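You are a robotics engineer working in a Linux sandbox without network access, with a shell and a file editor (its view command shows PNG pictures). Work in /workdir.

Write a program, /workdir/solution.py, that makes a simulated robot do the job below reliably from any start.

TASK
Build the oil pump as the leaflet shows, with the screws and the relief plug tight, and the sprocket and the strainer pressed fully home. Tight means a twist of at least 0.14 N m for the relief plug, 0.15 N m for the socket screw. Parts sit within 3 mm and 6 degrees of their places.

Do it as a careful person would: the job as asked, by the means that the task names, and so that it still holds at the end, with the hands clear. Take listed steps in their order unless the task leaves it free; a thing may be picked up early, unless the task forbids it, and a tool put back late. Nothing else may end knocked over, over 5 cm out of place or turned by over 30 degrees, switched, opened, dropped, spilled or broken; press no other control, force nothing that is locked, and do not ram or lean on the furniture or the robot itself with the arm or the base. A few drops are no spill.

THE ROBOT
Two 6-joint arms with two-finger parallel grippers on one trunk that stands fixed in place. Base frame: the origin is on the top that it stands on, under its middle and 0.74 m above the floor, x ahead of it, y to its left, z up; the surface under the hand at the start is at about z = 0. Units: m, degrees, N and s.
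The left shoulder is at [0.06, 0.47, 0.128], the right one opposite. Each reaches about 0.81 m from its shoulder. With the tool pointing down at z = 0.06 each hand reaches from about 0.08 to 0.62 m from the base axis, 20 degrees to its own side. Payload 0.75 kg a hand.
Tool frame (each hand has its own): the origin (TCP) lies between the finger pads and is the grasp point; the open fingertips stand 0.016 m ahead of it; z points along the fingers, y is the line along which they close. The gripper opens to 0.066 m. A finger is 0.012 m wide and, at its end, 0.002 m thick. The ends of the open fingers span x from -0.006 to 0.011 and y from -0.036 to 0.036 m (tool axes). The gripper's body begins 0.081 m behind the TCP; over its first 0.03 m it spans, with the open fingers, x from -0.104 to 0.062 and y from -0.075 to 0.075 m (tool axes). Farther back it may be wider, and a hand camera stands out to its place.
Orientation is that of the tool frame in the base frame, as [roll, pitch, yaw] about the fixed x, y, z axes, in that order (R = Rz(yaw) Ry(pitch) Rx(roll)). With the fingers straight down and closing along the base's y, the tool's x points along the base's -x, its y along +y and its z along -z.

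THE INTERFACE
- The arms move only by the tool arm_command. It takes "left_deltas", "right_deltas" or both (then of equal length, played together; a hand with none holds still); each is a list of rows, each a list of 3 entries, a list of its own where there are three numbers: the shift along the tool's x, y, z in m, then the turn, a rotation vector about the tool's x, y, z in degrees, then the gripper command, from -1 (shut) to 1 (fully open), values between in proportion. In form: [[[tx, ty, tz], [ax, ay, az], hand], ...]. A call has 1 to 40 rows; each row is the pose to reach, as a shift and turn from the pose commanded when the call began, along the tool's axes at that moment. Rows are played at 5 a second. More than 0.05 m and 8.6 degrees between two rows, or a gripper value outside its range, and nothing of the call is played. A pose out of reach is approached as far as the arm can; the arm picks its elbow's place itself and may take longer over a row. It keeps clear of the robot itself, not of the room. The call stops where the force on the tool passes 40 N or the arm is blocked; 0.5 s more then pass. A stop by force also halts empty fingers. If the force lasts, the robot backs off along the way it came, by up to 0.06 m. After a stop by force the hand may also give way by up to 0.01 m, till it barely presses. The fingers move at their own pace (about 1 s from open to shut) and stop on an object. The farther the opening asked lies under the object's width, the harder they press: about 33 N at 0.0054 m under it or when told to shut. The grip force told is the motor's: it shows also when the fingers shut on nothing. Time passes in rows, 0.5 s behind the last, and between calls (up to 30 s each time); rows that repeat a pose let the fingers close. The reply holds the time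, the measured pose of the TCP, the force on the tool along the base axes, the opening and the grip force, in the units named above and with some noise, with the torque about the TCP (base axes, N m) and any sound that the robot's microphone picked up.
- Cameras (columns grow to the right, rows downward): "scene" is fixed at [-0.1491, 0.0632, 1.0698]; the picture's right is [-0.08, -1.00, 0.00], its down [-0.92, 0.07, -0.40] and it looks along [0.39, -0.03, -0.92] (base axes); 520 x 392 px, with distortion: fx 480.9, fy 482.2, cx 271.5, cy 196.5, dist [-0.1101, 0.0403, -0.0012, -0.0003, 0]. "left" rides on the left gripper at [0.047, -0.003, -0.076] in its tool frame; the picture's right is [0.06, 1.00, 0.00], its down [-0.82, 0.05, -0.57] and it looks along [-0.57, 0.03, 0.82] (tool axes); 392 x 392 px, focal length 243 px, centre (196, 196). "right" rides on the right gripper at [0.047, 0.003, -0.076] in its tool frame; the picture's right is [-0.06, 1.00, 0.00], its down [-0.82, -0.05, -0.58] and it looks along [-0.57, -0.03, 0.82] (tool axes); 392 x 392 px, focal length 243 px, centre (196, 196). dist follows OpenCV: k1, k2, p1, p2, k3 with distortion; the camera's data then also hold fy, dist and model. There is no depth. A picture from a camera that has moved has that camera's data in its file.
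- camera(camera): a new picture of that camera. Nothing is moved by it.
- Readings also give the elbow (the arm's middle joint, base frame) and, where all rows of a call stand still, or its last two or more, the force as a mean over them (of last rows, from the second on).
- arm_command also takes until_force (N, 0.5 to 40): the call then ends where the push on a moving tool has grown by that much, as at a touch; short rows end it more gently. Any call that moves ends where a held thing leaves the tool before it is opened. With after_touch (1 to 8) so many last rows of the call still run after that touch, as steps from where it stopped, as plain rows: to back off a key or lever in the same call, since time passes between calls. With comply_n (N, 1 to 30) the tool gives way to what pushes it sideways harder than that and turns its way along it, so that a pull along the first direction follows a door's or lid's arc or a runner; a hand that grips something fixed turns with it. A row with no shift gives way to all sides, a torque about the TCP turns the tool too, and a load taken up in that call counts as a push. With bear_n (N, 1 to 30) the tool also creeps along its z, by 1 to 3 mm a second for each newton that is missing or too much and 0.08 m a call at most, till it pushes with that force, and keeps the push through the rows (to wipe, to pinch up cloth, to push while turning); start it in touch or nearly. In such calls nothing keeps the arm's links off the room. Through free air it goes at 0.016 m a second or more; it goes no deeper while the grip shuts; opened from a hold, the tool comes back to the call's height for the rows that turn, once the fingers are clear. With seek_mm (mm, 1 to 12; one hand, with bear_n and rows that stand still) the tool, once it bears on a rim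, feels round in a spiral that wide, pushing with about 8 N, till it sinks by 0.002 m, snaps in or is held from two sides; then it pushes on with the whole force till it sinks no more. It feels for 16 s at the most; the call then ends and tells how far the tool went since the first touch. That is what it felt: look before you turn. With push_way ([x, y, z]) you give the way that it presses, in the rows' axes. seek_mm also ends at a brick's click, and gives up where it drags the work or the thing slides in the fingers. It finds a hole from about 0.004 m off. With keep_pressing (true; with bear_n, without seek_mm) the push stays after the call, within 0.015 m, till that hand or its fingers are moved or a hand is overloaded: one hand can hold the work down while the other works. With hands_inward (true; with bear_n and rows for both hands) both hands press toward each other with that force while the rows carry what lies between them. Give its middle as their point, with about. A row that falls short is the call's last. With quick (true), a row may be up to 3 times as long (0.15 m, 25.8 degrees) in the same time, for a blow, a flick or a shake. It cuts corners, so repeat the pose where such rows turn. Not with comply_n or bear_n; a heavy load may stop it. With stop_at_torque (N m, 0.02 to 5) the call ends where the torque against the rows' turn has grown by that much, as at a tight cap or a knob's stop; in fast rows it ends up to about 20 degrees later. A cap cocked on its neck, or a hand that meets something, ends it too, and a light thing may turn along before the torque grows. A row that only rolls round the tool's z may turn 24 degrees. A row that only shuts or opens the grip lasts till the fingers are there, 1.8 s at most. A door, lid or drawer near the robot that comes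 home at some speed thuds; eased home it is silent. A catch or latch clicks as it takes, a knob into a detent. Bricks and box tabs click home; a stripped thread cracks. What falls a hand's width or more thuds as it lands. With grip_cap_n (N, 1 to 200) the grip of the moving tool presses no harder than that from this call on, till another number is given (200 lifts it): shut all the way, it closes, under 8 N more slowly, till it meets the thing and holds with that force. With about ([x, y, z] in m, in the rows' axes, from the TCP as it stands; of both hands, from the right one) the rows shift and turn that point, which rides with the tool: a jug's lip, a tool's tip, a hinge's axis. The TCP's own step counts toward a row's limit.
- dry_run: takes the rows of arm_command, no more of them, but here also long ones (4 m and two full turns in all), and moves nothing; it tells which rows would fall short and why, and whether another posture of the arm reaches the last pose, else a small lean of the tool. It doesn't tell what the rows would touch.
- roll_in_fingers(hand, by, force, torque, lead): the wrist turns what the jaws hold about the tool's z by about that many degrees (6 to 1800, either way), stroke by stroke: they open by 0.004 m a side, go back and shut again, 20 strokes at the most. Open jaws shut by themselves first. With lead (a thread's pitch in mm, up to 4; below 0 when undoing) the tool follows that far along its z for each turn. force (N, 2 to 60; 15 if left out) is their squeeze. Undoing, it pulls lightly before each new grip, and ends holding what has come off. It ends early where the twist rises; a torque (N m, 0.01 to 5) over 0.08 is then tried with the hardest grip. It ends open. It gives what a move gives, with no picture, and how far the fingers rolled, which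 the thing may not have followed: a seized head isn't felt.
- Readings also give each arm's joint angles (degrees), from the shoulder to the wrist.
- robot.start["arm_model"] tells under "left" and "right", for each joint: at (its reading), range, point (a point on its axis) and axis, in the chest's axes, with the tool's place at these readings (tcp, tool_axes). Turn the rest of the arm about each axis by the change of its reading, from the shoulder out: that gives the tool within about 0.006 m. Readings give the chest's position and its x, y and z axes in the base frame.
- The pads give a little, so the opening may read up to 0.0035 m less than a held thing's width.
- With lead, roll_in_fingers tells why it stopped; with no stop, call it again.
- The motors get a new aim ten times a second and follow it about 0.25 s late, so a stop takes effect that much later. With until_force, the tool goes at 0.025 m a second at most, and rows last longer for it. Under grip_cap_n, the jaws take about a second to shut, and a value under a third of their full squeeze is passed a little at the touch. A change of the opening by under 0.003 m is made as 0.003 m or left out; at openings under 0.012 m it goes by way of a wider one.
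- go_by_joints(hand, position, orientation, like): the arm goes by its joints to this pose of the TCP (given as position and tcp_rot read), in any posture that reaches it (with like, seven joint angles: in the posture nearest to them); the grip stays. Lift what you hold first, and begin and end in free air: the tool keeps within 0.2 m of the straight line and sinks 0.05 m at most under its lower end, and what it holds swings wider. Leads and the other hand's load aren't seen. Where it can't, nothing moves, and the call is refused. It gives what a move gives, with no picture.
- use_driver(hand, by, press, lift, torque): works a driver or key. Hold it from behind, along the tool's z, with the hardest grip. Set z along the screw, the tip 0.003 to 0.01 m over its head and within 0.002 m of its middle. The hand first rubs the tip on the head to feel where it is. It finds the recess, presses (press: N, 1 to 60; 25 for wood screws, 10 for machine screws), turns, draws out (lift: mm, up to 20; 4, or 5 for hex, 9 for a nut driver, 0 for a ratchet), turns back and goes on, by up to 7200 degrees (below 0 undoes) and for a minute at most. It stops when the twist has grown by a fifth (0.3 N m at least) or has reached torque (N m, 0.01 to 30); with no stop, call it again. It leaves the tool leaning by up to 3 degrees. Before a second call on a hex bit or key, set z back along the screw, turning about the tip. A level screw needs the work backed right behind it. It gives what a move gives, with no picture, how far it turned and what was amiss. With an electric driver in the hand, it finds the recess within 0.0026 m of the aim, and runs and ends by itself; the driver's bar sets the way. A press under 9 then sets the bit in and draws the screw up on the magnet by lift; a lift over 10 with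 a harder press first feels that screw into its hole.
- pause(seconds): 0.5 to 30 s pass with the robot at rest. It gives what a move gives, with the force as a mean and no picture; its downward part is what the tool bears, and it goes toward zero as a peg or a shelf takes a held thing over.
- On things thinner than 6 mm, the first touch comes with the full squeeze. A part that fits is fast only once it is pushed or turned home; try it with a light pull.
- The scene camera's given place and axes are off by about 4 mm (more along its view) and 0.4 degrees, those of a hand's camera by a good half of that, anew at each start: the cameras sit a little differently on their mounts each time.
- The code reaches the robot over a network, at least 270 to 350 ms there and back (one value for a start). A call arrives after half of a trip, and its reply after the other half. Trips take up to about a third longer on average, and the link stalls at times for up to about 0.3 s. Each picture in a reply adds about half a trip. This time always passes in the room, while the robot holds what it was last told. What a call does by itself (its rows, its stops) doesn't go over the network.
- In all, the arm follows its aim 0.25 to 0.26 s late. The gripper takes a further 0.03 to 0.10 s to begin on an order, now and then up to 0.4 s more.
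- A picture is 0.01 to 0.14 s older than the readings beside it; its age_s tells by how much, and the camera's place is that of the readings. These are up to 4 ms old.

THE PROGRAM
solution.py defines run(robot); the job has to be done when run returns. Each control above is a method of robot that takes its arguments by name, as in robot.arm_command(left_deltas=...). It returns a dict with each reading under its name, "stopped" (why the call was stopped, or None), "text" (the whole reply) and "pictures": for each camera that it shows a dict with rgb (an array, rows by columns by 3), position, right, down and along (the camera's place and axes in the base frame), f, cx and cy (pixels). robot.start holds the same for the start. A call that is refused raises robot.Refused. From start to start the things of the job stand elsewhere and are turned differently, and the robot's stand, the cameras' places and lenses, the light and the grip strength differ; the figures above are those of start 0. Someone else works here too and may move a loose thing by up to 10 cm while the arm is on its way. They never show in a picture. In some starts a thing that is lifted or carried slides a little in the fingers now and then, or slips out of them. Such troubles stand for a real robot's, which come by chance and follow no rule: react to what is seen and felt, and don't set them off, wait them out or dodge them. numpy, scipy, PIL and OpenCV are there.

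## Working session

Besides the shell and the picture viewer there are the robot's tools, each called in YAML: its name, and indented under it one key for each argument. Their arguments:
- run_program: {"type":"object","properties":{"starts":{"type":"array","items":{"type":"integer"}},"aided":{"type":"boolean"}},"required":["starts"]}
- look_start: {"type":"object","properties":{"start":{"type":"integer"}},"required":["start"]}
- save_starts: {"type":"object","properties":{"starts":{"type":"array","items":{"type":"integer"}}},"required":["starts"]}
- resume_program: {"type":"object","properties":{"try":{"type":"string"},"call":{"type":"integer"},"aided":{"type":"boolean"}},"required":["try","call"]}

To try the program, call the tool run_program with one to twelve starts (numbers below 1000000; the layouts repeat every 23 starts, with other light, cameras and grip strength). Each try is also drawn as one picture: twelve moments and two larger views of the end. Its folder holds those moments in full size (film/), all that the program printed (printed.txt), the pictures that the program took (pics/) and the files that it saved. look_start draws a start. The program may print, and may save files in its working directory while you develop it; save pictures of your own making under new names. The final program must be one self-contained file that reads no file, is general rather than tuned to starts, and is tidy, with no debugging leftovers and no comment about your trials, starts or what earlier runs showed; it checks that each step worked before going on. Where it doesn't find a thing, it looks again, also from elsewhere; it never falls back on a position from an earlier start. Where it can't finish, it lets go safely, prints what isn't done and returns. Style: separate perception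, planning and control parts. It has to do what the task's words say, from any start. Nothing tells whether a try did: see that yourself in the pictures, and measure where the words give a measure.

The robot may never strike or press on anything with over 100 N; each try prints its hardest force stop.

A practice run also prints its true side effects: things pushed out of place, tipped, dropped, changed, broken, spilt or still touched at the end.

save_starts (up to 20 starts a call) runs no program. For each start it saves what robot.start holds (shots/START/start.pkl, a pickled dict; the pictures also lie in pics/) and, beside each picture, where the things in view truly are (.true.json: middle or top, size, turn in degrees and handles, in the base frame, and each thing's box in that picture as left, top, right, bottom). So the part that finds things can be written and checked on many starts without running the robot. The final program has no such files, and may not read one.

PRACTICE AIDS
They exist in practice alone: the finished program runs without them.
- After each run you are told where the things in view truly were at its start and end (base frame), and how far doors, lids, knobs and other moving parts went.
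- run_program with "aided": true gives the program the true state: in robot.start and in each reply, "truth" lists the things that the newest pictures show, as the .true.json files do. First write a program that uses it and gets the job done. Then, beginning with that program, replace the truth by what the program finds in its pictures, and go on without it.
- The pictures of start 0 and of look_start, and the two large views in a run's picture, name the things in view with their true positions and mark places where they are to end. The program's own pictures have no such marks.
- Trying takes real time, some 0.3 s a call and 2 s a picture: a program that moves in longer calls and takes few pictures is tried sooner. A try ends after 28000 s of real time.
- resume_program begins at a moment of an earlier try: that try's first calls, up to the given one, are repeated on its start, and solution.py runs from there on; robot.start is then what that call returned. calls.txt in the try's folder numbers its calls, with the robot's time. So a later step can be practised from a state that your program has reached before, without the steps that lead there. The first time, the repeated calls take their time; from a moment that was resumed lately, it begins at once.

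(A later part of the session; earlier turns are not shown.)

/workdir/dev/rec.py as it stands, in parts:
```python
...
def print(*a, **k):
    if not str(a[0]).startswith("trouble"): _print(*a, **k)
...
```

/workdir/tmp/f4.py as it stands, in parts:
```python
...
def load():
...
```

run_program:
  starts: [110,111,112,113,114,115,116,117,118,119,120,121]

```text
start 110: the program ran to its end; ended at 2109 s after 1042 calls; force stops 0; side effects: none; picture: runs/063_start110/film.png
truly, at the start (base frame, m): idler pin middle [0.3, 0.295, 0.023], turned -90.0 degrees; drive gear middle [0.3, 0.349, 0.05], turned -90.0 degrees; idler gear middle [0.225, 0.431, 0.012], turned -119.0 degrees; relief piston middle [0.275, -0.105, 0.015], turned -100.0 degrees; relief spring middle [0.275, -0.14, 0.015], turned -90.0 degrees; pump cover middle [0.391, 0.478, 0.014], turned -121.0 degrees; shaft seal middle [0.083, -0.229, 0.005], turned -69.0 degrees; relief plug middle [0.225, -0.178, 0.019], turned -90.0 degrees; chain sprocket middle [0.363, -0.302, 0.009], turned -70.0 degrees; oil strainer middle [0.21, 0.35, 0.044], turned -90.0 degrees; socket screw middle [0.207, -0.14, 0.018], turned -90.0 degrees; socket screw middle [0.207, -0.104, 0.018], turned -90.0 degrees; socket screw middle [0.241, -0.14, 0.018], turned -90.0 degrees; socket screw middle [0.241, -0.104, 0.018], turned -90.0 degrees; hex key middle [0.307, -0.178, 0.07], turned -90.0 degrees; leaflet middle [0.492, 0.127, 0.133], turned -104.0 degrees
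truly, at the end (base frame, m): drive gear middle [0.255, 0.111, 0.06], turned -122.0 degrees; pump cover middle [0.256, 0.095, 0.066], turned -90.0 degrees; relief plug middle [0.255, 0.017, 0.068], turned -106.0 degrees; chain sprocket middle [0.255, 0.111, 0.098], turned -170.0 degrees; oil strainer middle [0.255, 0.173, 0.078], turned -120.0 degrees; socket screw middle [0.226, 0.14, 0.056], turned -7.0 degrees; socket screw middle [0.284, 0.14, 0.056], turned 56.0 degrees; socket screw middle [0.284, 0.05, 0.056], turned 30.0 degrees; socket screw middle [0.226, 0.05, 0.056], turned -154.0 degrees; hex key middle [0.307, -0.178, 0.07], turned -90.0 degrees; leaflet middle [0.492, 0.127, 0.133], turned -104.0 degrees
The relief plug is tightened with 0.40 N m.
The screw 1 is tightened with 0.27 N m.
The screw 2 is tightened with 0.26 N m.
The screw 3 is tightened with 0.32 N m.
The screw 4 is tightened with 0.27 N m.
The oil pump is built.

start 111: the program ran to its end; ended at 1876 s after 922 calls; force stops 1, the hardest at 40 N; side effects: none; picture: runs/063_start111/film.png
truly, at the start (base frame, m): idler pin middle [0.3, 0.295, 0.023], turned -90.0 degrees; drive gear middle [0.3, 0.349, 0.05], turned -90.0 degrees; idler gear middle [0.213, 0.431, 0.012], turned -76.0 degrees; relief piston middle [0.275, -0.104, 0.015], turned -90.0 degrees; relief spring middle [0.275, -0.14, 0.015], turned -90.0 degrees; pump cover middle [0.318, 0.508, 0.014], turned -69.0 degrees; shaft seal middle [0.112, -0.218, 0.005], turned -99.0 degrees; relief plug middle [0.225, -0.178, 0.019], turned -90.0 degrees; chain sprocket middle [0.303, -0.288, 0.009], turned -94.0 degrees; oil strainer middle [0.21, 0.35, 0.044], turned -90.0 degrees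; socket screw middle [0.207, -0.14, 0.018], turned -90.0 degrees; socket screw middle [0.207, -0.104, 0.018], turned -90.0 degrees; socket screw middle [0.241, -0.14, 0.018], turned -90.0 degrees; socket screw middle [0.241, -0.104, 0.018], turned -90.0 degrees; hex key middle [0.307, -0.178, 0.07], turned -90.0 degrees; leaflet middle [0.512, 0.116, 0.133], turned -97.0 degrees
truly, at the end (base frame, m): drive gear middle [0.255, 0.111, 0.06], turned -119.0 degrees; pump cover middle [0.255, 0.095, 0.066], turned -89.0 degrees; relief plug middle [0.255, 0.017, 0.068], turned -102.0 degrees; chain sprocket middle [0.255, 0.111, 0.098], turned -146.0 degrees; oil strainer middle [0.255, 0.173, 0.078], turned -105.0 degrees; socket screw middle [0.226, 0.14, 0.056], turned -4.0 degrees; socket screw middle [0.284, 0.14, 0.056], turned 57.0 degrees; socket screw middle [0.284, 0.05, 0.056], turned -59.0 degrees; socket screw middle [0.226, 0.05, 0.056], turned -128.0 degrees; hex key middle [0.307, -0.178, 0.07], turned -90.0 degrees; leaflet middle [0.512, 0.116, 0.133], turned -97.0 degrees
The relief plug is tightened with 0.26 N m.
The screw 1 is tightened with 0.28 N m.
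The screw 2 is tightened with 0.25 N m.
The screw 3 is tightened with 0.28 N m.
The screw 4 is tightened with 0.27 N m.
The oil pump is built.

start 112: the program ran to its end; ended at 1892 s after 950 calls; force stops 0; side effects: none; picture: runs/063_start112/film.png
truly, at the start (base frame, m): idler pin middle [0.3, 0.295, 0.023], turned -90.0 degrees; drive gear middle [0.3, 0.349, 0.05], turned -90.0 degrees; idler gear middle [0.277, 0.41, 0.012], turned -81.0 degrees; relief piston middle [0.275, -0.104, 0.015], turned -90.0 degrees; relief spring middle [0.275, -0.14, 0.015], turned -90.0 degrees; pump cover middle [0.403, 0.472, 0.014], turned -108.0 degrees; shaft seal middle [0.107, -0.279, 0.005], turned -90.0 degrees; relief plug middle [0.225, -0.178, 0.019], turned -90.0 degrees; chain sprocket middle [0.368, -0.287, 0.009], turned -59.0 degrees; oil strainer middle [0.21, 0.35, 0.044], turned -90.0 degrees; socket screw middle [0.207, -0.14, 0.018], turned -90.0 degrees; socket screw middle [0.207, -0.104, 0.018], turned -90.0 degrees; socket screw middle [0.241, -0.14, 0.018], turned -90.0 degrees; socket screw middle [0.241, -0.104, 0.018], turned -90.0 degrees; hex key middle [0.307, -0.178, 0.07], turned -90.0 degrees; leaflet middle [0.506, 0.15, 0.133], turned -95.0 degrees
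truly, at the end (base frame, m): drive gear middle [0.255, 0.111, 0.06], turned -120.0 degrees; pump cover middle [0.255, 0.094, 0.066], turned -90.0 degrees; relief plug middle [0.255, 0.017, 0.068], turned -100.0 degrees; chain sprocket middle [0.255, 0.111, 0.098], turned -160.0 degrees; oil strainer middle [0.255, 0.173, 0.078], turned -105.0 degrees; socket screw middle [0.226, 0.14, 0.056], turned -13.0 degrees; socket screw middle [0.284, 0.05, 0.056], turned -50.0 degrees; socket screw middle [0.226, 0.05, 0.056], turned -112.0 degrees; hex key middle [0.307, -0.178, 0.07], turned -90.0 degrees; leaflet middle [0.506, 0.15, 0.133], turned -95.0 degrees
The relief plug is tightened with 0.29 N m.
The screw 1 is tightened with 0.33 N m.
The screw 2 is tightened with 0.30 N m.
The screw 3 is tightened with 0.30 N m.
The screw 4 is tightened with 0.33 N m.
The oil pump is built.

start 113: the program ran to its end; ended at 1938 s after 983 calls; force stops 0; side effects: none; picture: runs/063_start113/film.png
truly, at the start (base frame, m): idler pin middle [0.3, 0.295, 0.023], turned -90.0 degrees; drive gear middle [0.3, 0.349, 0.05], turned -90.0 degrees; idler gear middle [0.093, 0.348, 0.012], turned -93.0 degrees; relief piston middle [0.275, -0.104, 0.015], turned -90.0 degrees; relief spring middle [0.275, -0.14, 0.015], turned -90.0 degrees; pump cover middle [0.375, 0.487, 0.014], turned -65.0 degrees; shaft seal middle [0.135, -0.284, 0.005], turned -65.0 degrees; relief plug middle [0.225, -0.178, 0.019], turned -90.0 degrees; chain sprocket middle [0.26, -0.312, 0.009], turned -84.0 degrees; oil strainer middle [0.21, 0.35, 0.044], turned -90.0 degrees; socket screw middle [0.207, -0.14, 0.018], turned -90.0 degrees; socket screw middle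 [0.207, -0.104, 0.018], turned -90.0 degrees; socket screw middle [0.241, -0.14, 0.018], turned -90.0 degrees; socket screw middle [0.241, -0.104, 0.018], turned -90.0 degrees; hex key middle [0.307, -0.178, 0.07], turned -90.0 degrees; leaflet middle [0.492, 0.181, 0.133], turned -94.0 degrees
truly, at the end (base frame, m): drive gear middle [0.255, 0.111, 0.06], turned -118.0 degrees; pump cover middle [0.255, 0.095, 0.066], turned -90.0 degrees; relief plug middle [0.255, 0.017, 0.068], turned -105.0 degrees; chain sprocket middle [0.255, 0.111, 0.098], turned 144.0 degrees; oil strainer middle [0.255, 0.173, 0.078], turned -105.0 degrees; socket screw middle [0.226, 0.14, 0.056], turned -36.0 degrees; socket screw middle [0.284, 0.05, 0.056], turned 47.0 degrees; socket screw middle [0.226, 0.05, 0.056], turned 177.0 degrees; hex key middle [0.307, -0.178, 0.07], turned -90.0 degrees; leaflet middle [0.492, 0.181, 0.133], turned -94.0 degrees
The relief plug is tightened with 0.30 N m.
The screw 1 is tightened with 0.25 N m.
The screw 2 is tightened with 0.26 N m.
The screw 3 is tightened with 0.28 N m.
The screw 4 is tightened with 0.29 N m.
The oil pump is built.

start 114: the program ran to its end; ended at 2032 s after 1013 calls; force stops 0; side effects: none; picture: runs/063_start114/film.png
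truly, at the start (base frame, m): idler pin middle [0.3, 0.295, 0.023], turned -90.0 degrees; drive gear middle [0.3, 0.349, 0.05], turned -90.0 degrees; relief piston middle [0.275, -0.104, 0.015], turned -90.0 degrees; relief spring middle [0.275, -0.14, 0.015], turned -90.0 degrees; pump cover middle [0.407, 0.446, 0.014], turned -112.0 degrees; shaft seal middle [0.141, -0.193, 0.005], turned -57.0 degrees; relief plug middle [0.225, -0.178, 0.019], turned -90.0 degrees; chain sprocket middle [0.316, -0.288, 0.009], turned -73.0 degrees; oil strainer middle [0.21, 0.35, 0.044], turned -90.0 degrees; socket screw middle [0.207, -0.14, 0.018], turned -90.0 degrees; socket screw middle [0.207, -0.104, 0.018], turned -90.0 degrees; socket screw middle [0.241, -0.14, 0.018], turned -90.0 degrees; socket screw middle [0.241, -0.104, 0.018], turned -90.0 degrees; hex key middle [0.307, -0.178, 0.07], turned -90.0 degrees; leaflet middle [0.511, 0.006, 0.133], turned -82.0 degrees
truly, at the end (base frame, m): drive gear middle [0.255, 0.111, 0.06], turned -119.0 degrees; pump cover middle [0.256, 0.095, 0.066], turned -90.0 degrees; relief plug middle [0.255, 0.017, 0.068], turned -87.0 degrees; chain sprocket middle [0.255, 0.111, 0.098], turned -125.0 degrees; oil strainer middle [0.255, 0.173, 0.078], turned -110.0 degrees; socket screw middle [0.226, 0.14, 0.056], turned -5.0 degrees; socket screw middle [0.284, 0.14, 0.056], turned 56.0 degrees; socket screw middle [0.284, 0.05, 0.056], turned -50.0 degrees; socket screw middle [0.226, 0.05, 0.056], turned -140.0 degrees; hex key middle [0.307, -0.178, 0.07], turned -90.0 degrees
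The relief plug is tightened with 0.32 N m.
The screw 1 is tightened with 0.30 N m.
The screw 2 is tightened with 0.27 N m.
The screw 3 is tightened with 0.27 N m.
The screw 4 is tightened with 0.28 N m.
The oil pump is built.

start 115: the program ran to its end; ended at 2014 s after 980 calls; force stops 0; side effects: none; picture: runs/063_start115/film.png
truly, at the start (base frame, m): idler pin middle [0.3, 0.295, 0.023], turned -90.0 degrees; idler gear middle [0.292, 0.488, 0.012], turned -108.0 degrees; relief piston middle [0.275, -0.104, 0.015], turned -90.0 degrees; relief spring middle [0.275, -0.14, 0.015], turned -90.0 degrees; pump cover middle [0.413, 0.411, 0.014], turned -54.0 degrees; shaft seal middle [0.222, -0.25, 0.005], turned -102.0 degrees; relief plug middle [0.225, -0.178, 0.019], turned -90.0 degrees; chain sprocket middle [0.246, -0.318, 0.009], turned -109.0 degrees; oil strainer middle [0.21, 0.35, 0.044], turned -90.0 degrees; socket screw middle [0.207, -0.14, 0.018], turned -90.0 degrees; socket screw middle [0.207, -0.104, 0.018], turned -90.0 degrees; socket screw middle [0.241, -0.14, 0.018], turned -90.0 degrees; socket screw middle [0.241, -0.104, 0.018], turned -90.0 degrees; hex key middle [0.307, -0.178, 0.07], turned -90.0 degrees; leaflet middle [0.507, -0.025, 0.133], turned -71.0 degrees
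truly, at the end (base frame, m): drive gear middle [0.255, 0.111, 0.06], turned -119.0 degrees; pump cover middle [0.255, 0.095, 0.066], turned -90.0 degrees; relief plug middle [0.255, 0.017, 0.068], turned -119.0 degrees; chain sprocket middle [0.255, 0.111, 0.098], turned 110.0 degrees; oil strainer middle [0.255, 0.173, 0.078], turned -105.0 degrees; socket screw middle [0.226, 0.14, 0.056], turned 2.0 degrees; socket screw middle [0.284, 0.05, 0.056], turned 42.0 degrees; socket screw middle [0.226, 0.05, 0.056], turned 161.0 degrees; hex key middle [0.307, -0.178, 0.07], turned -90.0 degrees
trouble: the left arm was stopped: stopped in row 7 (left hand): the held thing left the tool; the commanded pose is now the measured one
The relief plug is tightened with 0.27 N m.
The screw 1 is tightened with 0.29 N m.
The screw 2 is tightened with 0.28 N m.
The screw 3 is tightened with 0.26 N m.
The screw 4 is tightened with 0.29 N m.
The oil pump is built.

start 116: the program ran to its end; ended at 1232 s after 464 calls; force stops 0; side effects: none; picture: runs/063_start116/film.png
truly, at the start (base frame, m): idler pin middle [0.3, 0.295, 0.023], turned -90.0 degrees; drive gear middle [0.3, 0.349, 0.05], turned -90.0 degrees; idler gear middle [0.238, 0.421, 0.012], turned -77.0 degrees; relief piston middle [0.275, -0.104, 0.015], turned -90.0 degrees; relief spring middle [0.275, -0.14, 0.015], turned -90.0 degrees; pump cover middle [0.349, 0.493, 0.014], turned -82.0 degrees; shaft seal middle [0.087, -0.115, 0.005], turned -97.0 degrees; dowel middle [0.247, 0.29, 0.016], turned -90.0 degrees; dowel middle [0.207, 0.29, 0.016], turned -90.0 degrees; relief plug middle [0.225, -0.178, 0.019], turned -90.0 degrees; oil strainer middle [0.21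, 0.35, 0.044], turned -90.0 degrees; socket screw middle [0.207, -0.14, 0.018], turned -90.0 degrees; socket screw middle [0.207, -0.104, 0.018], turned -90.0 degrees; socket screw middle [0.241, -0.14, 0.018], turned -90.0 degrees; socket screw middle [0.241, -0.104, 0.018], turned -90.0 degrees; hex key middle [0.307, -0.178, 0.07], turned -90.0 degrees
truly, at the end (base frame, m): idler pin middle [0.255, 0.079, 0.033], turned -92.0 degrees; drive gear middle [0.255, 0.111, 0.06], turned -118.0 degrees; idler gear middle [0.238, 0.421, 0.012], turned -77.0 degrees; relief piston middle [0.275, -0.104, 0.015], turned -90.0 degrees; relief spring middle [0.275, -0.14, 0.015], turned -90.0 degrees; pump cover middle [0.349, 0.493, 0.014], turned -82.0 degrees; shaft seal middle [0.087, -0.115, 0.005], turned -97.0 degrees; relief plug middle [0.225, -0.178, 0.019], turned -90.0 degrees; chain sprocket middle [0.249, -0.295, 0.009], turned -56.0 degrees; oil strainer middle [0.21, 0.35, 0.044], turned -90.0 degrees; socket screw middle [0.207, -0.14, 0.018], turned -90.0 degrees; socket screw middle [0.207, -0.104, 0.018], turned -90.0 degrees; socket screw middle [0.241, -0.14, 0.018], turned -90.0 degrees; socket screw middle [0.241, -0.104, 0.018], turned -90.0 degrees; hex key middle [0.307, -0.178, 0.07], turned -90.0 degrees; leaflet middle [0.491, 0.159, 0.133], turned -75.0 degrees
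trouble: the idler gear is nowhere to be seen
trouble: the idler gear is nowhere to be seen
trouble: the idler gear is nowhere to be seen
trouble: the idler gear is nowhere to be seen
trouble: the idler gear is nowhere to be seen
trouble: the idler gear is nowhere to be seen
Not done: fit the idler gear; fit the dowel 1; fit the dowel 2; fit the relief piston; fit the relief spring; fit the relief plug; tighten the relief plug; fit the cover; fit the screw 1; fit the screw 2; fit the screw 3; fit the screw 4; tighten the screw 1; tighten the screw 2; tighten the screw 3; tighten the screw 4; fit the shaft seal; fit the sprocket; fit the strainer

start 117: the program ran to its end; ended at 430 s after 189 calls; force stops 0; side effects: none; picture: runs/063_start117/film.png
truly, at the start (base frame, m): idler pin middle [0.3, 0.295, 0.023], turned -90.0 degrees; idler gear middle [0.097, 0.317, 0.012], turned -60.0 degrees; relief piston middle [0.275, -0.104, 0.015], turned -90.0 degrees; relief spring middle [0.275, -0.14, 0.015], turned -90.0 degrees; pump cover middle [0.366, 0.489, 0.014], turned -73.0 degrees; shaft seal middle [0.067, -0.157, 0.005], turned -54.0 degrees; relief plug middle [0.225, -0.178, 0.019], turned -90.0 degrees; chain sprocket middle [0.252, -0.278, 0.009], turned -72.0 degrees; oil strainer middle [0.21, 0.35, 0.044], turned -90.0 degrees; socket screw middle [0.207, -0.14, 0.018], turned -90.0 degrees; socket screw middle [0.207, -0.104, 0.018], turned -90.0 degrees; socket screw middle [0.241, -0.14, 0.018], turned -90.0 degrees; socket screw middle [0.241, -0.104, 0.018], turned -90.0 degrees; hex key middle [0.307, -0.178, 0.07], turned -90.0 degrees; leaflet middle [0.499, 0.108, 0.133], turned -83.0 degrees
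truly, at the end (base frame, m): idler pin middle [0.255, 0.079, 0.033], turned -69.0 degrees; drive gear middle [0.255, 0.111, 0.06], turned -118.0 degrees; idler gear middle [0.148, 0.221, 0.019], turned -177.0 degrees; relief piston middle [0.275, -0.104, 0.015], turned -90.0 degrees; relief spring middle [0.275, -0.14, 0.015], turned -90.0 degrees; pump cover middle [0.366, 0.489, 0.014], turned -73.0 degrees; shaft seal middle [0.067, -0.157, 0.005], turned -54.0 degrees; relief plug middle [0.225, -0.178, 0.019], turned -90.0 degrees; chain sprocket middle [0.252, -0.278, 0.009], turned -72.0 degrees; oil strainer middle [0.21, 0.35, 0.044], turned -90.0 degrees; socket screw middle [0.207, -0.14, 0.018], turned -90.0 degrees; socket screw middle [0.207, -0.104, 0.018], turned -90.0 degrees; socket screw middle [0.241, -0.14, 0.018], turned -90.0 degrees; socket screw middle [0.241, -0.104, 0.018], turned -90.0 degrees; hex key middle [0.307, -0.178, 0.07], turned -90.0 degrees; leaflet middle [0.499, 0.108, 0.133], turned -83.0 degrees
trouble: the left arm was stopped: stopped in row 7 (left hand): the held thing left the tool; the commanded pose is now the measured one
trouble: the left arm was stopped: stopped in row 17 (left hand): the held thing left the tool; the commanded pose is now the measured one
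trouble: the idler gear can't be taken
trouble: the idler gear can't be taken
trouble: the idler gear can't be taken
trouble: the idler gear can't be taken
trouble: the idler gear can't be taken
Not done: fit the idler gear; fit the dowel 1; fit the dowel 2; fit the relief piston; fit the relief spring; fit the relief plug; tighten the relief plug; fit the cover; fit the screw 1; fit the screw 2; fit the screw 3; fit the screw 4; tighten the screw 1; tighten the screw 2; tighten the screw 3; tighten the screw 4; fit the shaft seal; fit the sprocket; fit the strainer

start 118: the program ran to its end; ended at 1908 s after 958 calls; force stops 0; side effects: none; picture: runs/063_start118/film.png
truly, at the start (base frame, m): idler gear middle [0.219, 0.475, 0.012], turned -54.0 degrees; relief piston middle [0.225, -0.104, 0.015], turned -90.0 degrees; relief spring middle [0.225, -0.14, 0.015], turned -90.0 degrees; pump cover middle [0.338, 0.475, 0.014], turned -105.0 degrees; shaft seal middle [0.082, -0.259, 0.005], turned -81.0 degrees; relief plug middle [0.175, -0.178, 0.019], turned -90.0 degrees; chain sprocket middle [0.243, -0.317, 0.009], turned -93.0 degrees; oil strainer middle [0.16, 0.35, 0.044], turned -90.0 degrees; socket screw middle [0.157, -0.14, 0.018], turned -90.0 degrees; socket screw middle [0.157, -0.104, 0.018], turned -90.0 degrees; socket screw middle [0.191, -0.14, 0.018], turned -90.0 degrees; socket screw middle [0.191, -0.104, 0.018], turned -90.0 degrees; leaflet middle [0.405, 0.022, 0.133], turned -88.0 degrees; hex key middle [0.257, -0.178, 0.07], turned -90.0 degrees
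truly, at the end (base frame, m): drive gear middle [0.205, 0.111, 0.06], turned -120.0 degrees; pump cover middle [0.205, 0.095, 0.066], turned -90.0 degrees; dowel middle [0.236, 0.079, 0.053], turned -98.0 degrees; relief plug middle [0.205, 0.017, 0.068], turned -165.0 degrees; chain sprocket middle [0.205, 0.111, 0.098], turned 141.0 degrees; oil strainer middle [0.205, 0.173, 0.078], turned -105.0 degrees; socket screw middle [0.176, 0.14, 0.056], turned 42.0 degrees; socket screw middle [0.234, 0.14, 0.056], turned 152.0 degrees; socket screw middle [0.234, 0.05, 0.056], turned -64.0 degrees; socket screw middle [0.176, 0.05, 0.056], turned -170.0 degrees; hex key middle [0.257, -0.178, 0.07], turned -90.0 degrees; leaflet middle [0.405, 0.022, 0.133], turned -88.0 degrees
The relief plug is tightened with 0.39 N m.
The screw 1 is tightened with 0.27 N m.
The screw 2 is tightened with 0.26 N m.
The screw 3 is tightened with 0.26 N m.
The screw 4 is tightened with 0.29 N m.
The oil pump is built.

start 119: the program ran to its end; ended at 1821 s after 900 calls; force stops 0; side effects: none; picture: runs/063_start119/film.png
truly, at the start (base frame, m): idler pin middle [0.3, 0.295, 0.023], turned -90.0 degrees; drive gear middle [0.3, 0.349, 0.05], turned -90.0 degrees; idler gear middle [0.304, 0.412, 0.012], turned -89.0 degrees; relief piston middle [0.275, -0.104, 0.015], turned -90.0 degrees; relief spring middle [0.275, -0.14, 0.015], turned -90.0 degrees; pump cover middle [0.418, 0.444, 0.014], turned -73.0 degrees; shaft seal middle [0.094, -0.134, 0.005], turned -90.0 degrees; relief plug middle [0.225, -0.178, 0.019], turned -90.0 degrees; chain sprocket middle [0.296, -0.305, 0.009], turned -80.0 degrees; oil strainer middle [0.21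, 0.35, 0.044], turned -90.0 degrees; socket screw middle [0.207, -0.14, 0.018], turned -90.0 degrees; socket screw middle [0.207, -0.104, 0.018], turned -90.0 degrees; socket screw middle [0.241, -0.14, 0.018], turned -90.0 degrees; socket screw middle [0.241, -0.104, 0.018], turned -90.0 degrees; hex key middle [0.307, -0.178, 0.07], turned -90.0 degrees; leaflet middle [0.472, 0.058, 0.133], turned -80.0 degrees
truly, at the end (base frame, m): drive gear middle [0.255, 0.11, 0.06], turned -119.0 degrees; pump cover middle [0.255, 0.095, 0.066], turned -90.0 degrees; relief plug middle [0.255, 0.017, 0.068], turned 105.0 degrees; chain sprocket middle [0.255, 0.111, 0.098], turned -140.0 degrees; oil strainer middle [0.255, 0.173, 0.078], turned -105.0 degrees; socket screw middle [0.226, 0.14, 0.056], turned -9.0 degrees; socket screw middle [0.284, 0.14, 0.056], turned 32.0 degrees; socket screw middle [0.284, 0.05, 0.056], turned -56.0 degrees; socket screw middle [0.226, 0.05, 0.056], turned -156.0 degrees; hex key middle [0.307, -0.178, 0.07], turned -90.0 degrees; leaflet middle [0.472, 0.058, 0.133], turned -80.0 degrees
The relief plug is tightened with 0.29 N m.
The screw 1 is tightened with 0.30 N m.
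The screw 2 is tightened with 0.30 N m.
The screw 3 is tightened with 0.27 N m.
The screw 4 is tightened with 0.28 N m.
The oil pump is built.

start 120: the program ran to its end; ended at 2064 s after 1005 calls; force stops 0; side effects: none; picture: runs/063_start120/film.png
truly, at the start (base frame, m): idler pin middle [0.25, 0.245, 0.023], turned -90.0 degrees; drive gear middle [0.25, 0.299, 0.05], turned -90.0 degrees; idler gear middle [0.06, 0.337, 0.012], turned -66.0 degrees; relief piston middle [0.225, -0.154, 0.015], turned -90.0 degrees; relief spring middle [0.225, -0.19, 0.015], turned -90.0 degrees; pump cover middle [0.333, 0.437, 0.014], turned -97.0 degrees; shaft seal middle [0.008, -0.17, 0.005], turned -128.0 degrees; relief plug middle [0.175, -0.228, 0.019], turned -90.0 degrees; chain sprocket middle [0.251, -0.352, 0.009], turned -124.0 degrees; oil strainer middle [0.16, 0.3, 0.044], turned -90.0 degrees; socket screw middle [0.157, -0.19, 0.018], turned -90.0 degrees; socket screw middle [0.157, -0.154, 0.018], turned -90.0 degrees; socket screw middle [0.191, -0.19, 0.018], turned -90.0 degrees; socket screw middle [0.191, -0.154, 0.018], turned -90.0 degrees; hex key middle [0.257, -0.228, 0.07], turned -90.0 degrees; leaflet middle [0.437, 0.118, 0.133], turned -82.0 degrees
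truly, at the end (base frame, m): drive gear middle [0.205, 0.061, 0.06], turned -121.0 degrees; pump cover middle [0.205, 0.045, 0.066], turned -90.0 degrees; relief plug middle [0.205, -0.033, 0.068], turned 172.0 degrees; chain sprocket middle [0.205, 0.061, 0.098], turned -135.0 degrees; oil strainer middle [0.205, 0.123, 0.078], turned -91.0 degrees; socket screw middle [0.176, 0.09, 0.056], turned 112.0 degrees; socket screw middle [0.234, 0.0, 0.056], turned -86.0 degrees; socket screw middle [0.176, 0.0, 0.056], turned -141.0 degrees; hex key middle [0.257, -0.228, 0.07], turned -90.0 degrees; leaflet middle [0.437, 0.118, 0.133], turned -82.0 degrees
The relief plug is tightened with 0.28 N m.
The screw 1 is tightened with 0.26 N m.
The screw 2 is tightened with 0.30 N m.
The screw 3 is tightened with 0.28 N m.
The screw 4 is tightened with 0.26 N m.
trouble: the right arm finds no free way
trouble: the right arm finds no free way
The oil pump is built.

start 121: the program ran to its end; ended at 2007 s after 1011 calls; force stops 0; side effects: none; picture: runs/063_start121/film.png
truly, at the start (base frame, m): idler pin middle [0.3, 0.295, 0.023], turned -90.0 degrees; drive gear middle [0.3, 0.349, 0.05], turned -90.0 degrees; idler gear middle [0.189, 0.471, 0.012], turned -116.0 degrees; relief piston middle [0.275, -0.104, 0.015], turned -90.0 degrees; relief spring middle [0.275, -0.14, 0.015], turned -90.0 degrees; pump cover middle [0.294, 0.493, 0.014], turned -105.0 degrees; shaft seal middle [0.076, -0.243, 0.005], turned -107.0 degrees; relief plug middle [0.225, -0.178, 0.019], turned -90.0 degrees; chain sprocket middle [0.304, -0.313, 0.009], turned -113.0 degrees; oil strainer middle [0.21, 0.35, 0.044], turned -90.0 degrees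; socket screw middle [0.207, -0.14, 0.018], turned -90.0 degrees; socket screw middle [0.207, -0.104, 0.018], turned -90.0 degrees; socket screw middle [0.241, -0.14, 0.018], turned -90.0 degrees; socket screw middle [0.241, -0.104, 0.018], turned -90.0 degrees; hex key middle [0.307, -0.178, 0.07], turned -90.0 degrees; leaflet middle [0.504, 0.2, 0.133], turned -78.0 degrees
truly, at the end (base frame, m): drive gear middle [0.255, 0.111, 0.06], turned -119.0 degrees; pump cover middle [0.255, 0.095, 0.066], turned -89.0 degrees; relief plug middle [0.255, 0.017, 0.068], turned 108.0 degrees; chain sprocket middle [0.255, 0.111, 0.098], turned -180.0 degrees; oil strainer middle [0.255, 0.173, 0.078], turned -105.0 degrees; socket screw middle [0.226, 0.14, 0.056], turned -10.0 degrees; socket screw middle [0.284, 0.05, 0.056], turned -45.0 degrees; hex key middle [0.307, -0.178, 0.07], turned -90.0 degrees; leaflet middle [0.504, 0.2, 0.133], turned -78.0 degrees
The relief plug is tightened with 0.27 N m.
The screw 1 is tightened with 0.31 N m.
The screw 2 is tightened with 0.24 N m.
The screw 3 is tightened with 0.28 N m.
The screw 4 is tightened with 0.26 N m.
The oil pump is built.
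```

```bash
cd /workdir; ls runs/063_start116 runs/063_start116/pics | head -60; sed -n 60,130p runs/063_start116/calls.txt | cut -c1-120
```

```text
runs/063_start116:
calls.txt
film
film.png
pics
printed.txt
solution.py

runs/063_start116/pics:
000_left.json
000_left.png
000_right.json
000_right.png
000_scene.json
000_scene.png
006_scene.json
006_scene.png
010_left.json
010_left.png
012_left.json
012_left.png
015_left.json
015_left.png
017_left.json
017_left.png
020_left.json
020_left.png
022_left.json
022_left.png
027_right.json
027_right.png
030_right.json
030_right.png
032_right.json
032_right.png
035_right.json
035_right.png
037_right.json
037_right.png
040_right.json
040_right.png
044_left.json
044_left.png
047_left.json
047_left.png
057_left.json
057_left.png
060_left.json
060_left.png
077_left.json
077_left.png
081_left.json
081_left.png
092_left.json
092_left.png
094_left.json
094_left.png
103_left.json
103_left.png
105_left.json
60 122.8 s arm_command
61 123.2 s camera
62 125.3 s arm_command
63 126.7 s arm_command
64 127.0 s camera
65 129.6 s arm_command
66 131.3 s arm_command
67 133.4 s arm_command
68 135.2 s arm_command
69 136.9 s arm_command
70 137.9 s arm_command
71 140.8 s arm_command
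72 144.5 s arm_command
73 144.8 s camera
74 147.4 s arm_command
75 147.8 s camera
76 150.4 s arm_command
77 152.0 s arm_command
78 153.1 s go_by_joints
79 155.6 s arm_command
80 158.1 s arm_command
81 163.7 s arm_command
82 164.1 s camera
83 166.8 s arm_command
84 167.1 s camera
85 169.0 s arm_command
86 170.6 s arm_command
87 172.2 s arm_command
88 173.9 s arm_command
89 175.9 s arm_command
90 178.0 s arm_command
91 178.3 s camera
92 180.2 s arm_command
93 181.8 s arm_command
94 183.4 s arm_command
95 185.1 s arm_command
96 186.7 s arm_command
97 188.4 s arm_command
98 190.0 s arm_command
99 191.6 s arm_command
100 193.9 s arm_command
101 195.9 s arm_command
102 197.0 s arm_command
103 198.5 s arm_command
104 201.8 s arm_command
105 202.1 s camera
106 206.1 s arm_command
107 206.4 s camera
108 211.0 s arm_command
109 211.3 s camera
110 215.6 s arm_command
111 215.9 s camera
112 219.8 s arm_command
113 220.1 s camera
114 224.5 s arm_command
115 227.3 s arm_command
116 227.7 s camera
117 231.9 s arm_command
118 232.3 s camera
119 236.5 s arm_command
120 240.7 s arm_command
121 241.0 s camera
122 246.5 s arm_command
123 246.8 s camera
124 252.8 s arm_command
125 256.6 s arm_command
126 256.9 s camera
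127 263.0 s arm_command
128 263.4 s camera
129 267.9 s arm_command
130 268.2 s camera
```

View /workdir/runs/063_start116/film.png

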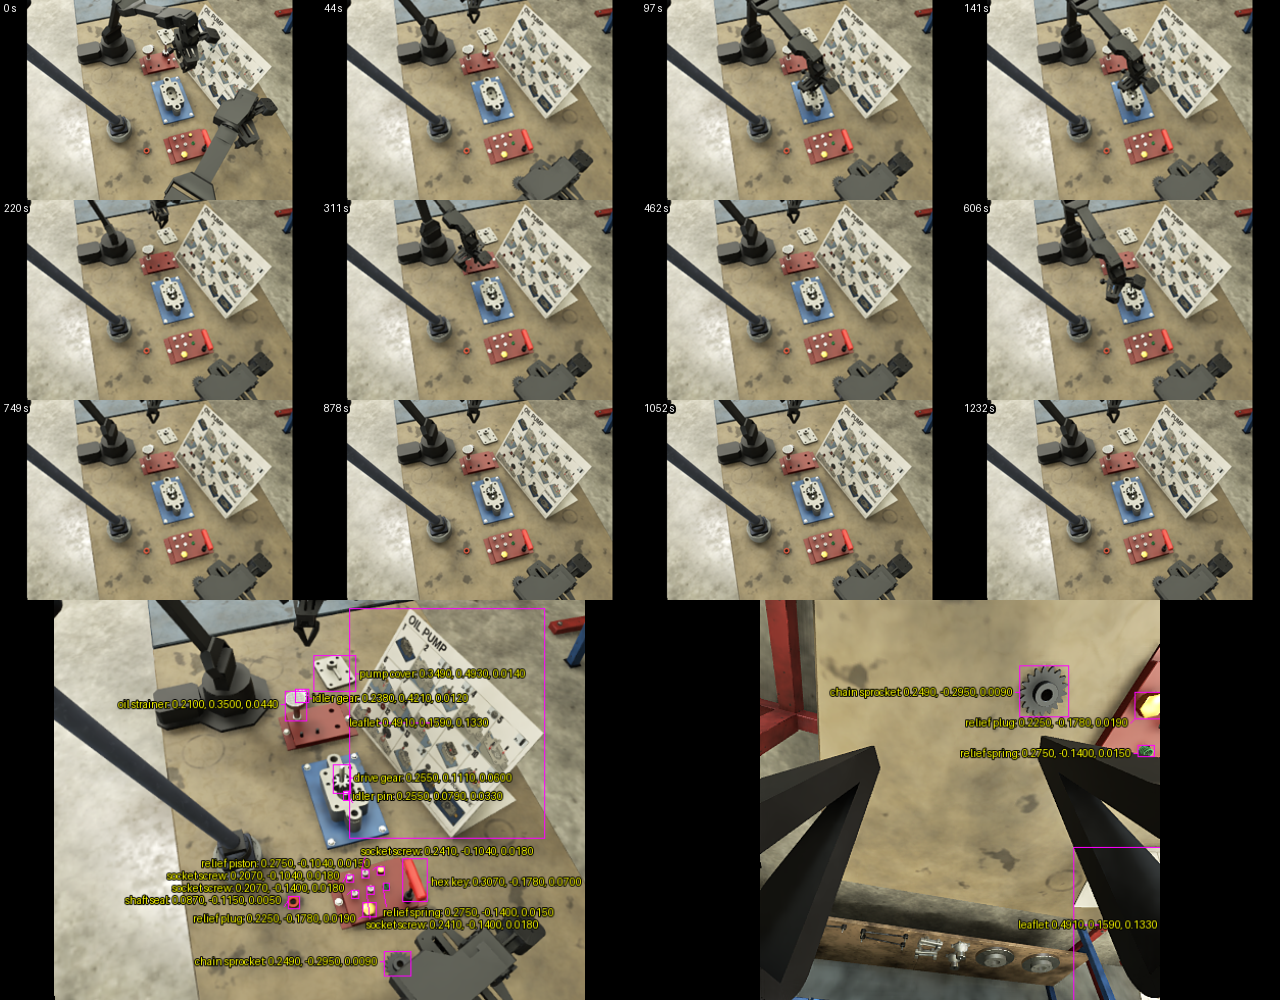

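```bash
cd /workdir && python - <<'E'
import json,glob,numpy as np,cv2
fs=sorted(glob.glob('runs/063_start116/pics/*_left.json'))
ims=[]
for f in fs:
    n=int(f.split('/')[-1][:3]); j=json.load(open(f))
    if n<100: continue
    p=np.array(j['position'])*1000; R=np.array([j['right'],j['down'],j['along']])
    c=R@(np.array([238,421,12])-p); u=c[:2]/c[2]*243+196
    if c[2]>0 and (u>0).all() and (u<392).all():
        print(n,p.round(),u.round(),c[2].round())
        im=cv2.imread(f[:-4]+'png'); cv2.putText(im,str(n),(5,20),0,0.7,(0,255,255),2); ims.append(im)
print(len(fs))
ims=ims[:6]
while len(ims)%3: ims.append(np.zeros_like(ims[0]))
cv2.imwrite('tmp/m116.png',np.vstack([np.hstack(ims[i:i+3]) for i in range(0,len(ims),3)]))
E
```

```text
165 [124. 215. 125.] [219. 227.] 258.0
181 [209. 479. 194.] [107. 161.] 180.0
233 [123. 214. 124.] [219. 228.] 258.0
249 [208. 478. 194.] [108. 165.] 180.0
301 [123. 215. 125.] [220. 229.] 258.0
308 [209. 477. 195.] [109. 162.] 181.0
361 [124. 214. 124.] [221. 229.] 258.0
375 [208. 478. 195.] [109. 163.] 181.0
423 [124. 215. 124.] [220. 228.] 257.0
434 [208. 479. 194.] [106. 164.] 180.0
488 [124. 216. 126.] [221. 227.] 258.0
503 [208. 479. 194.] [106. 162.] 180.0
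103
```

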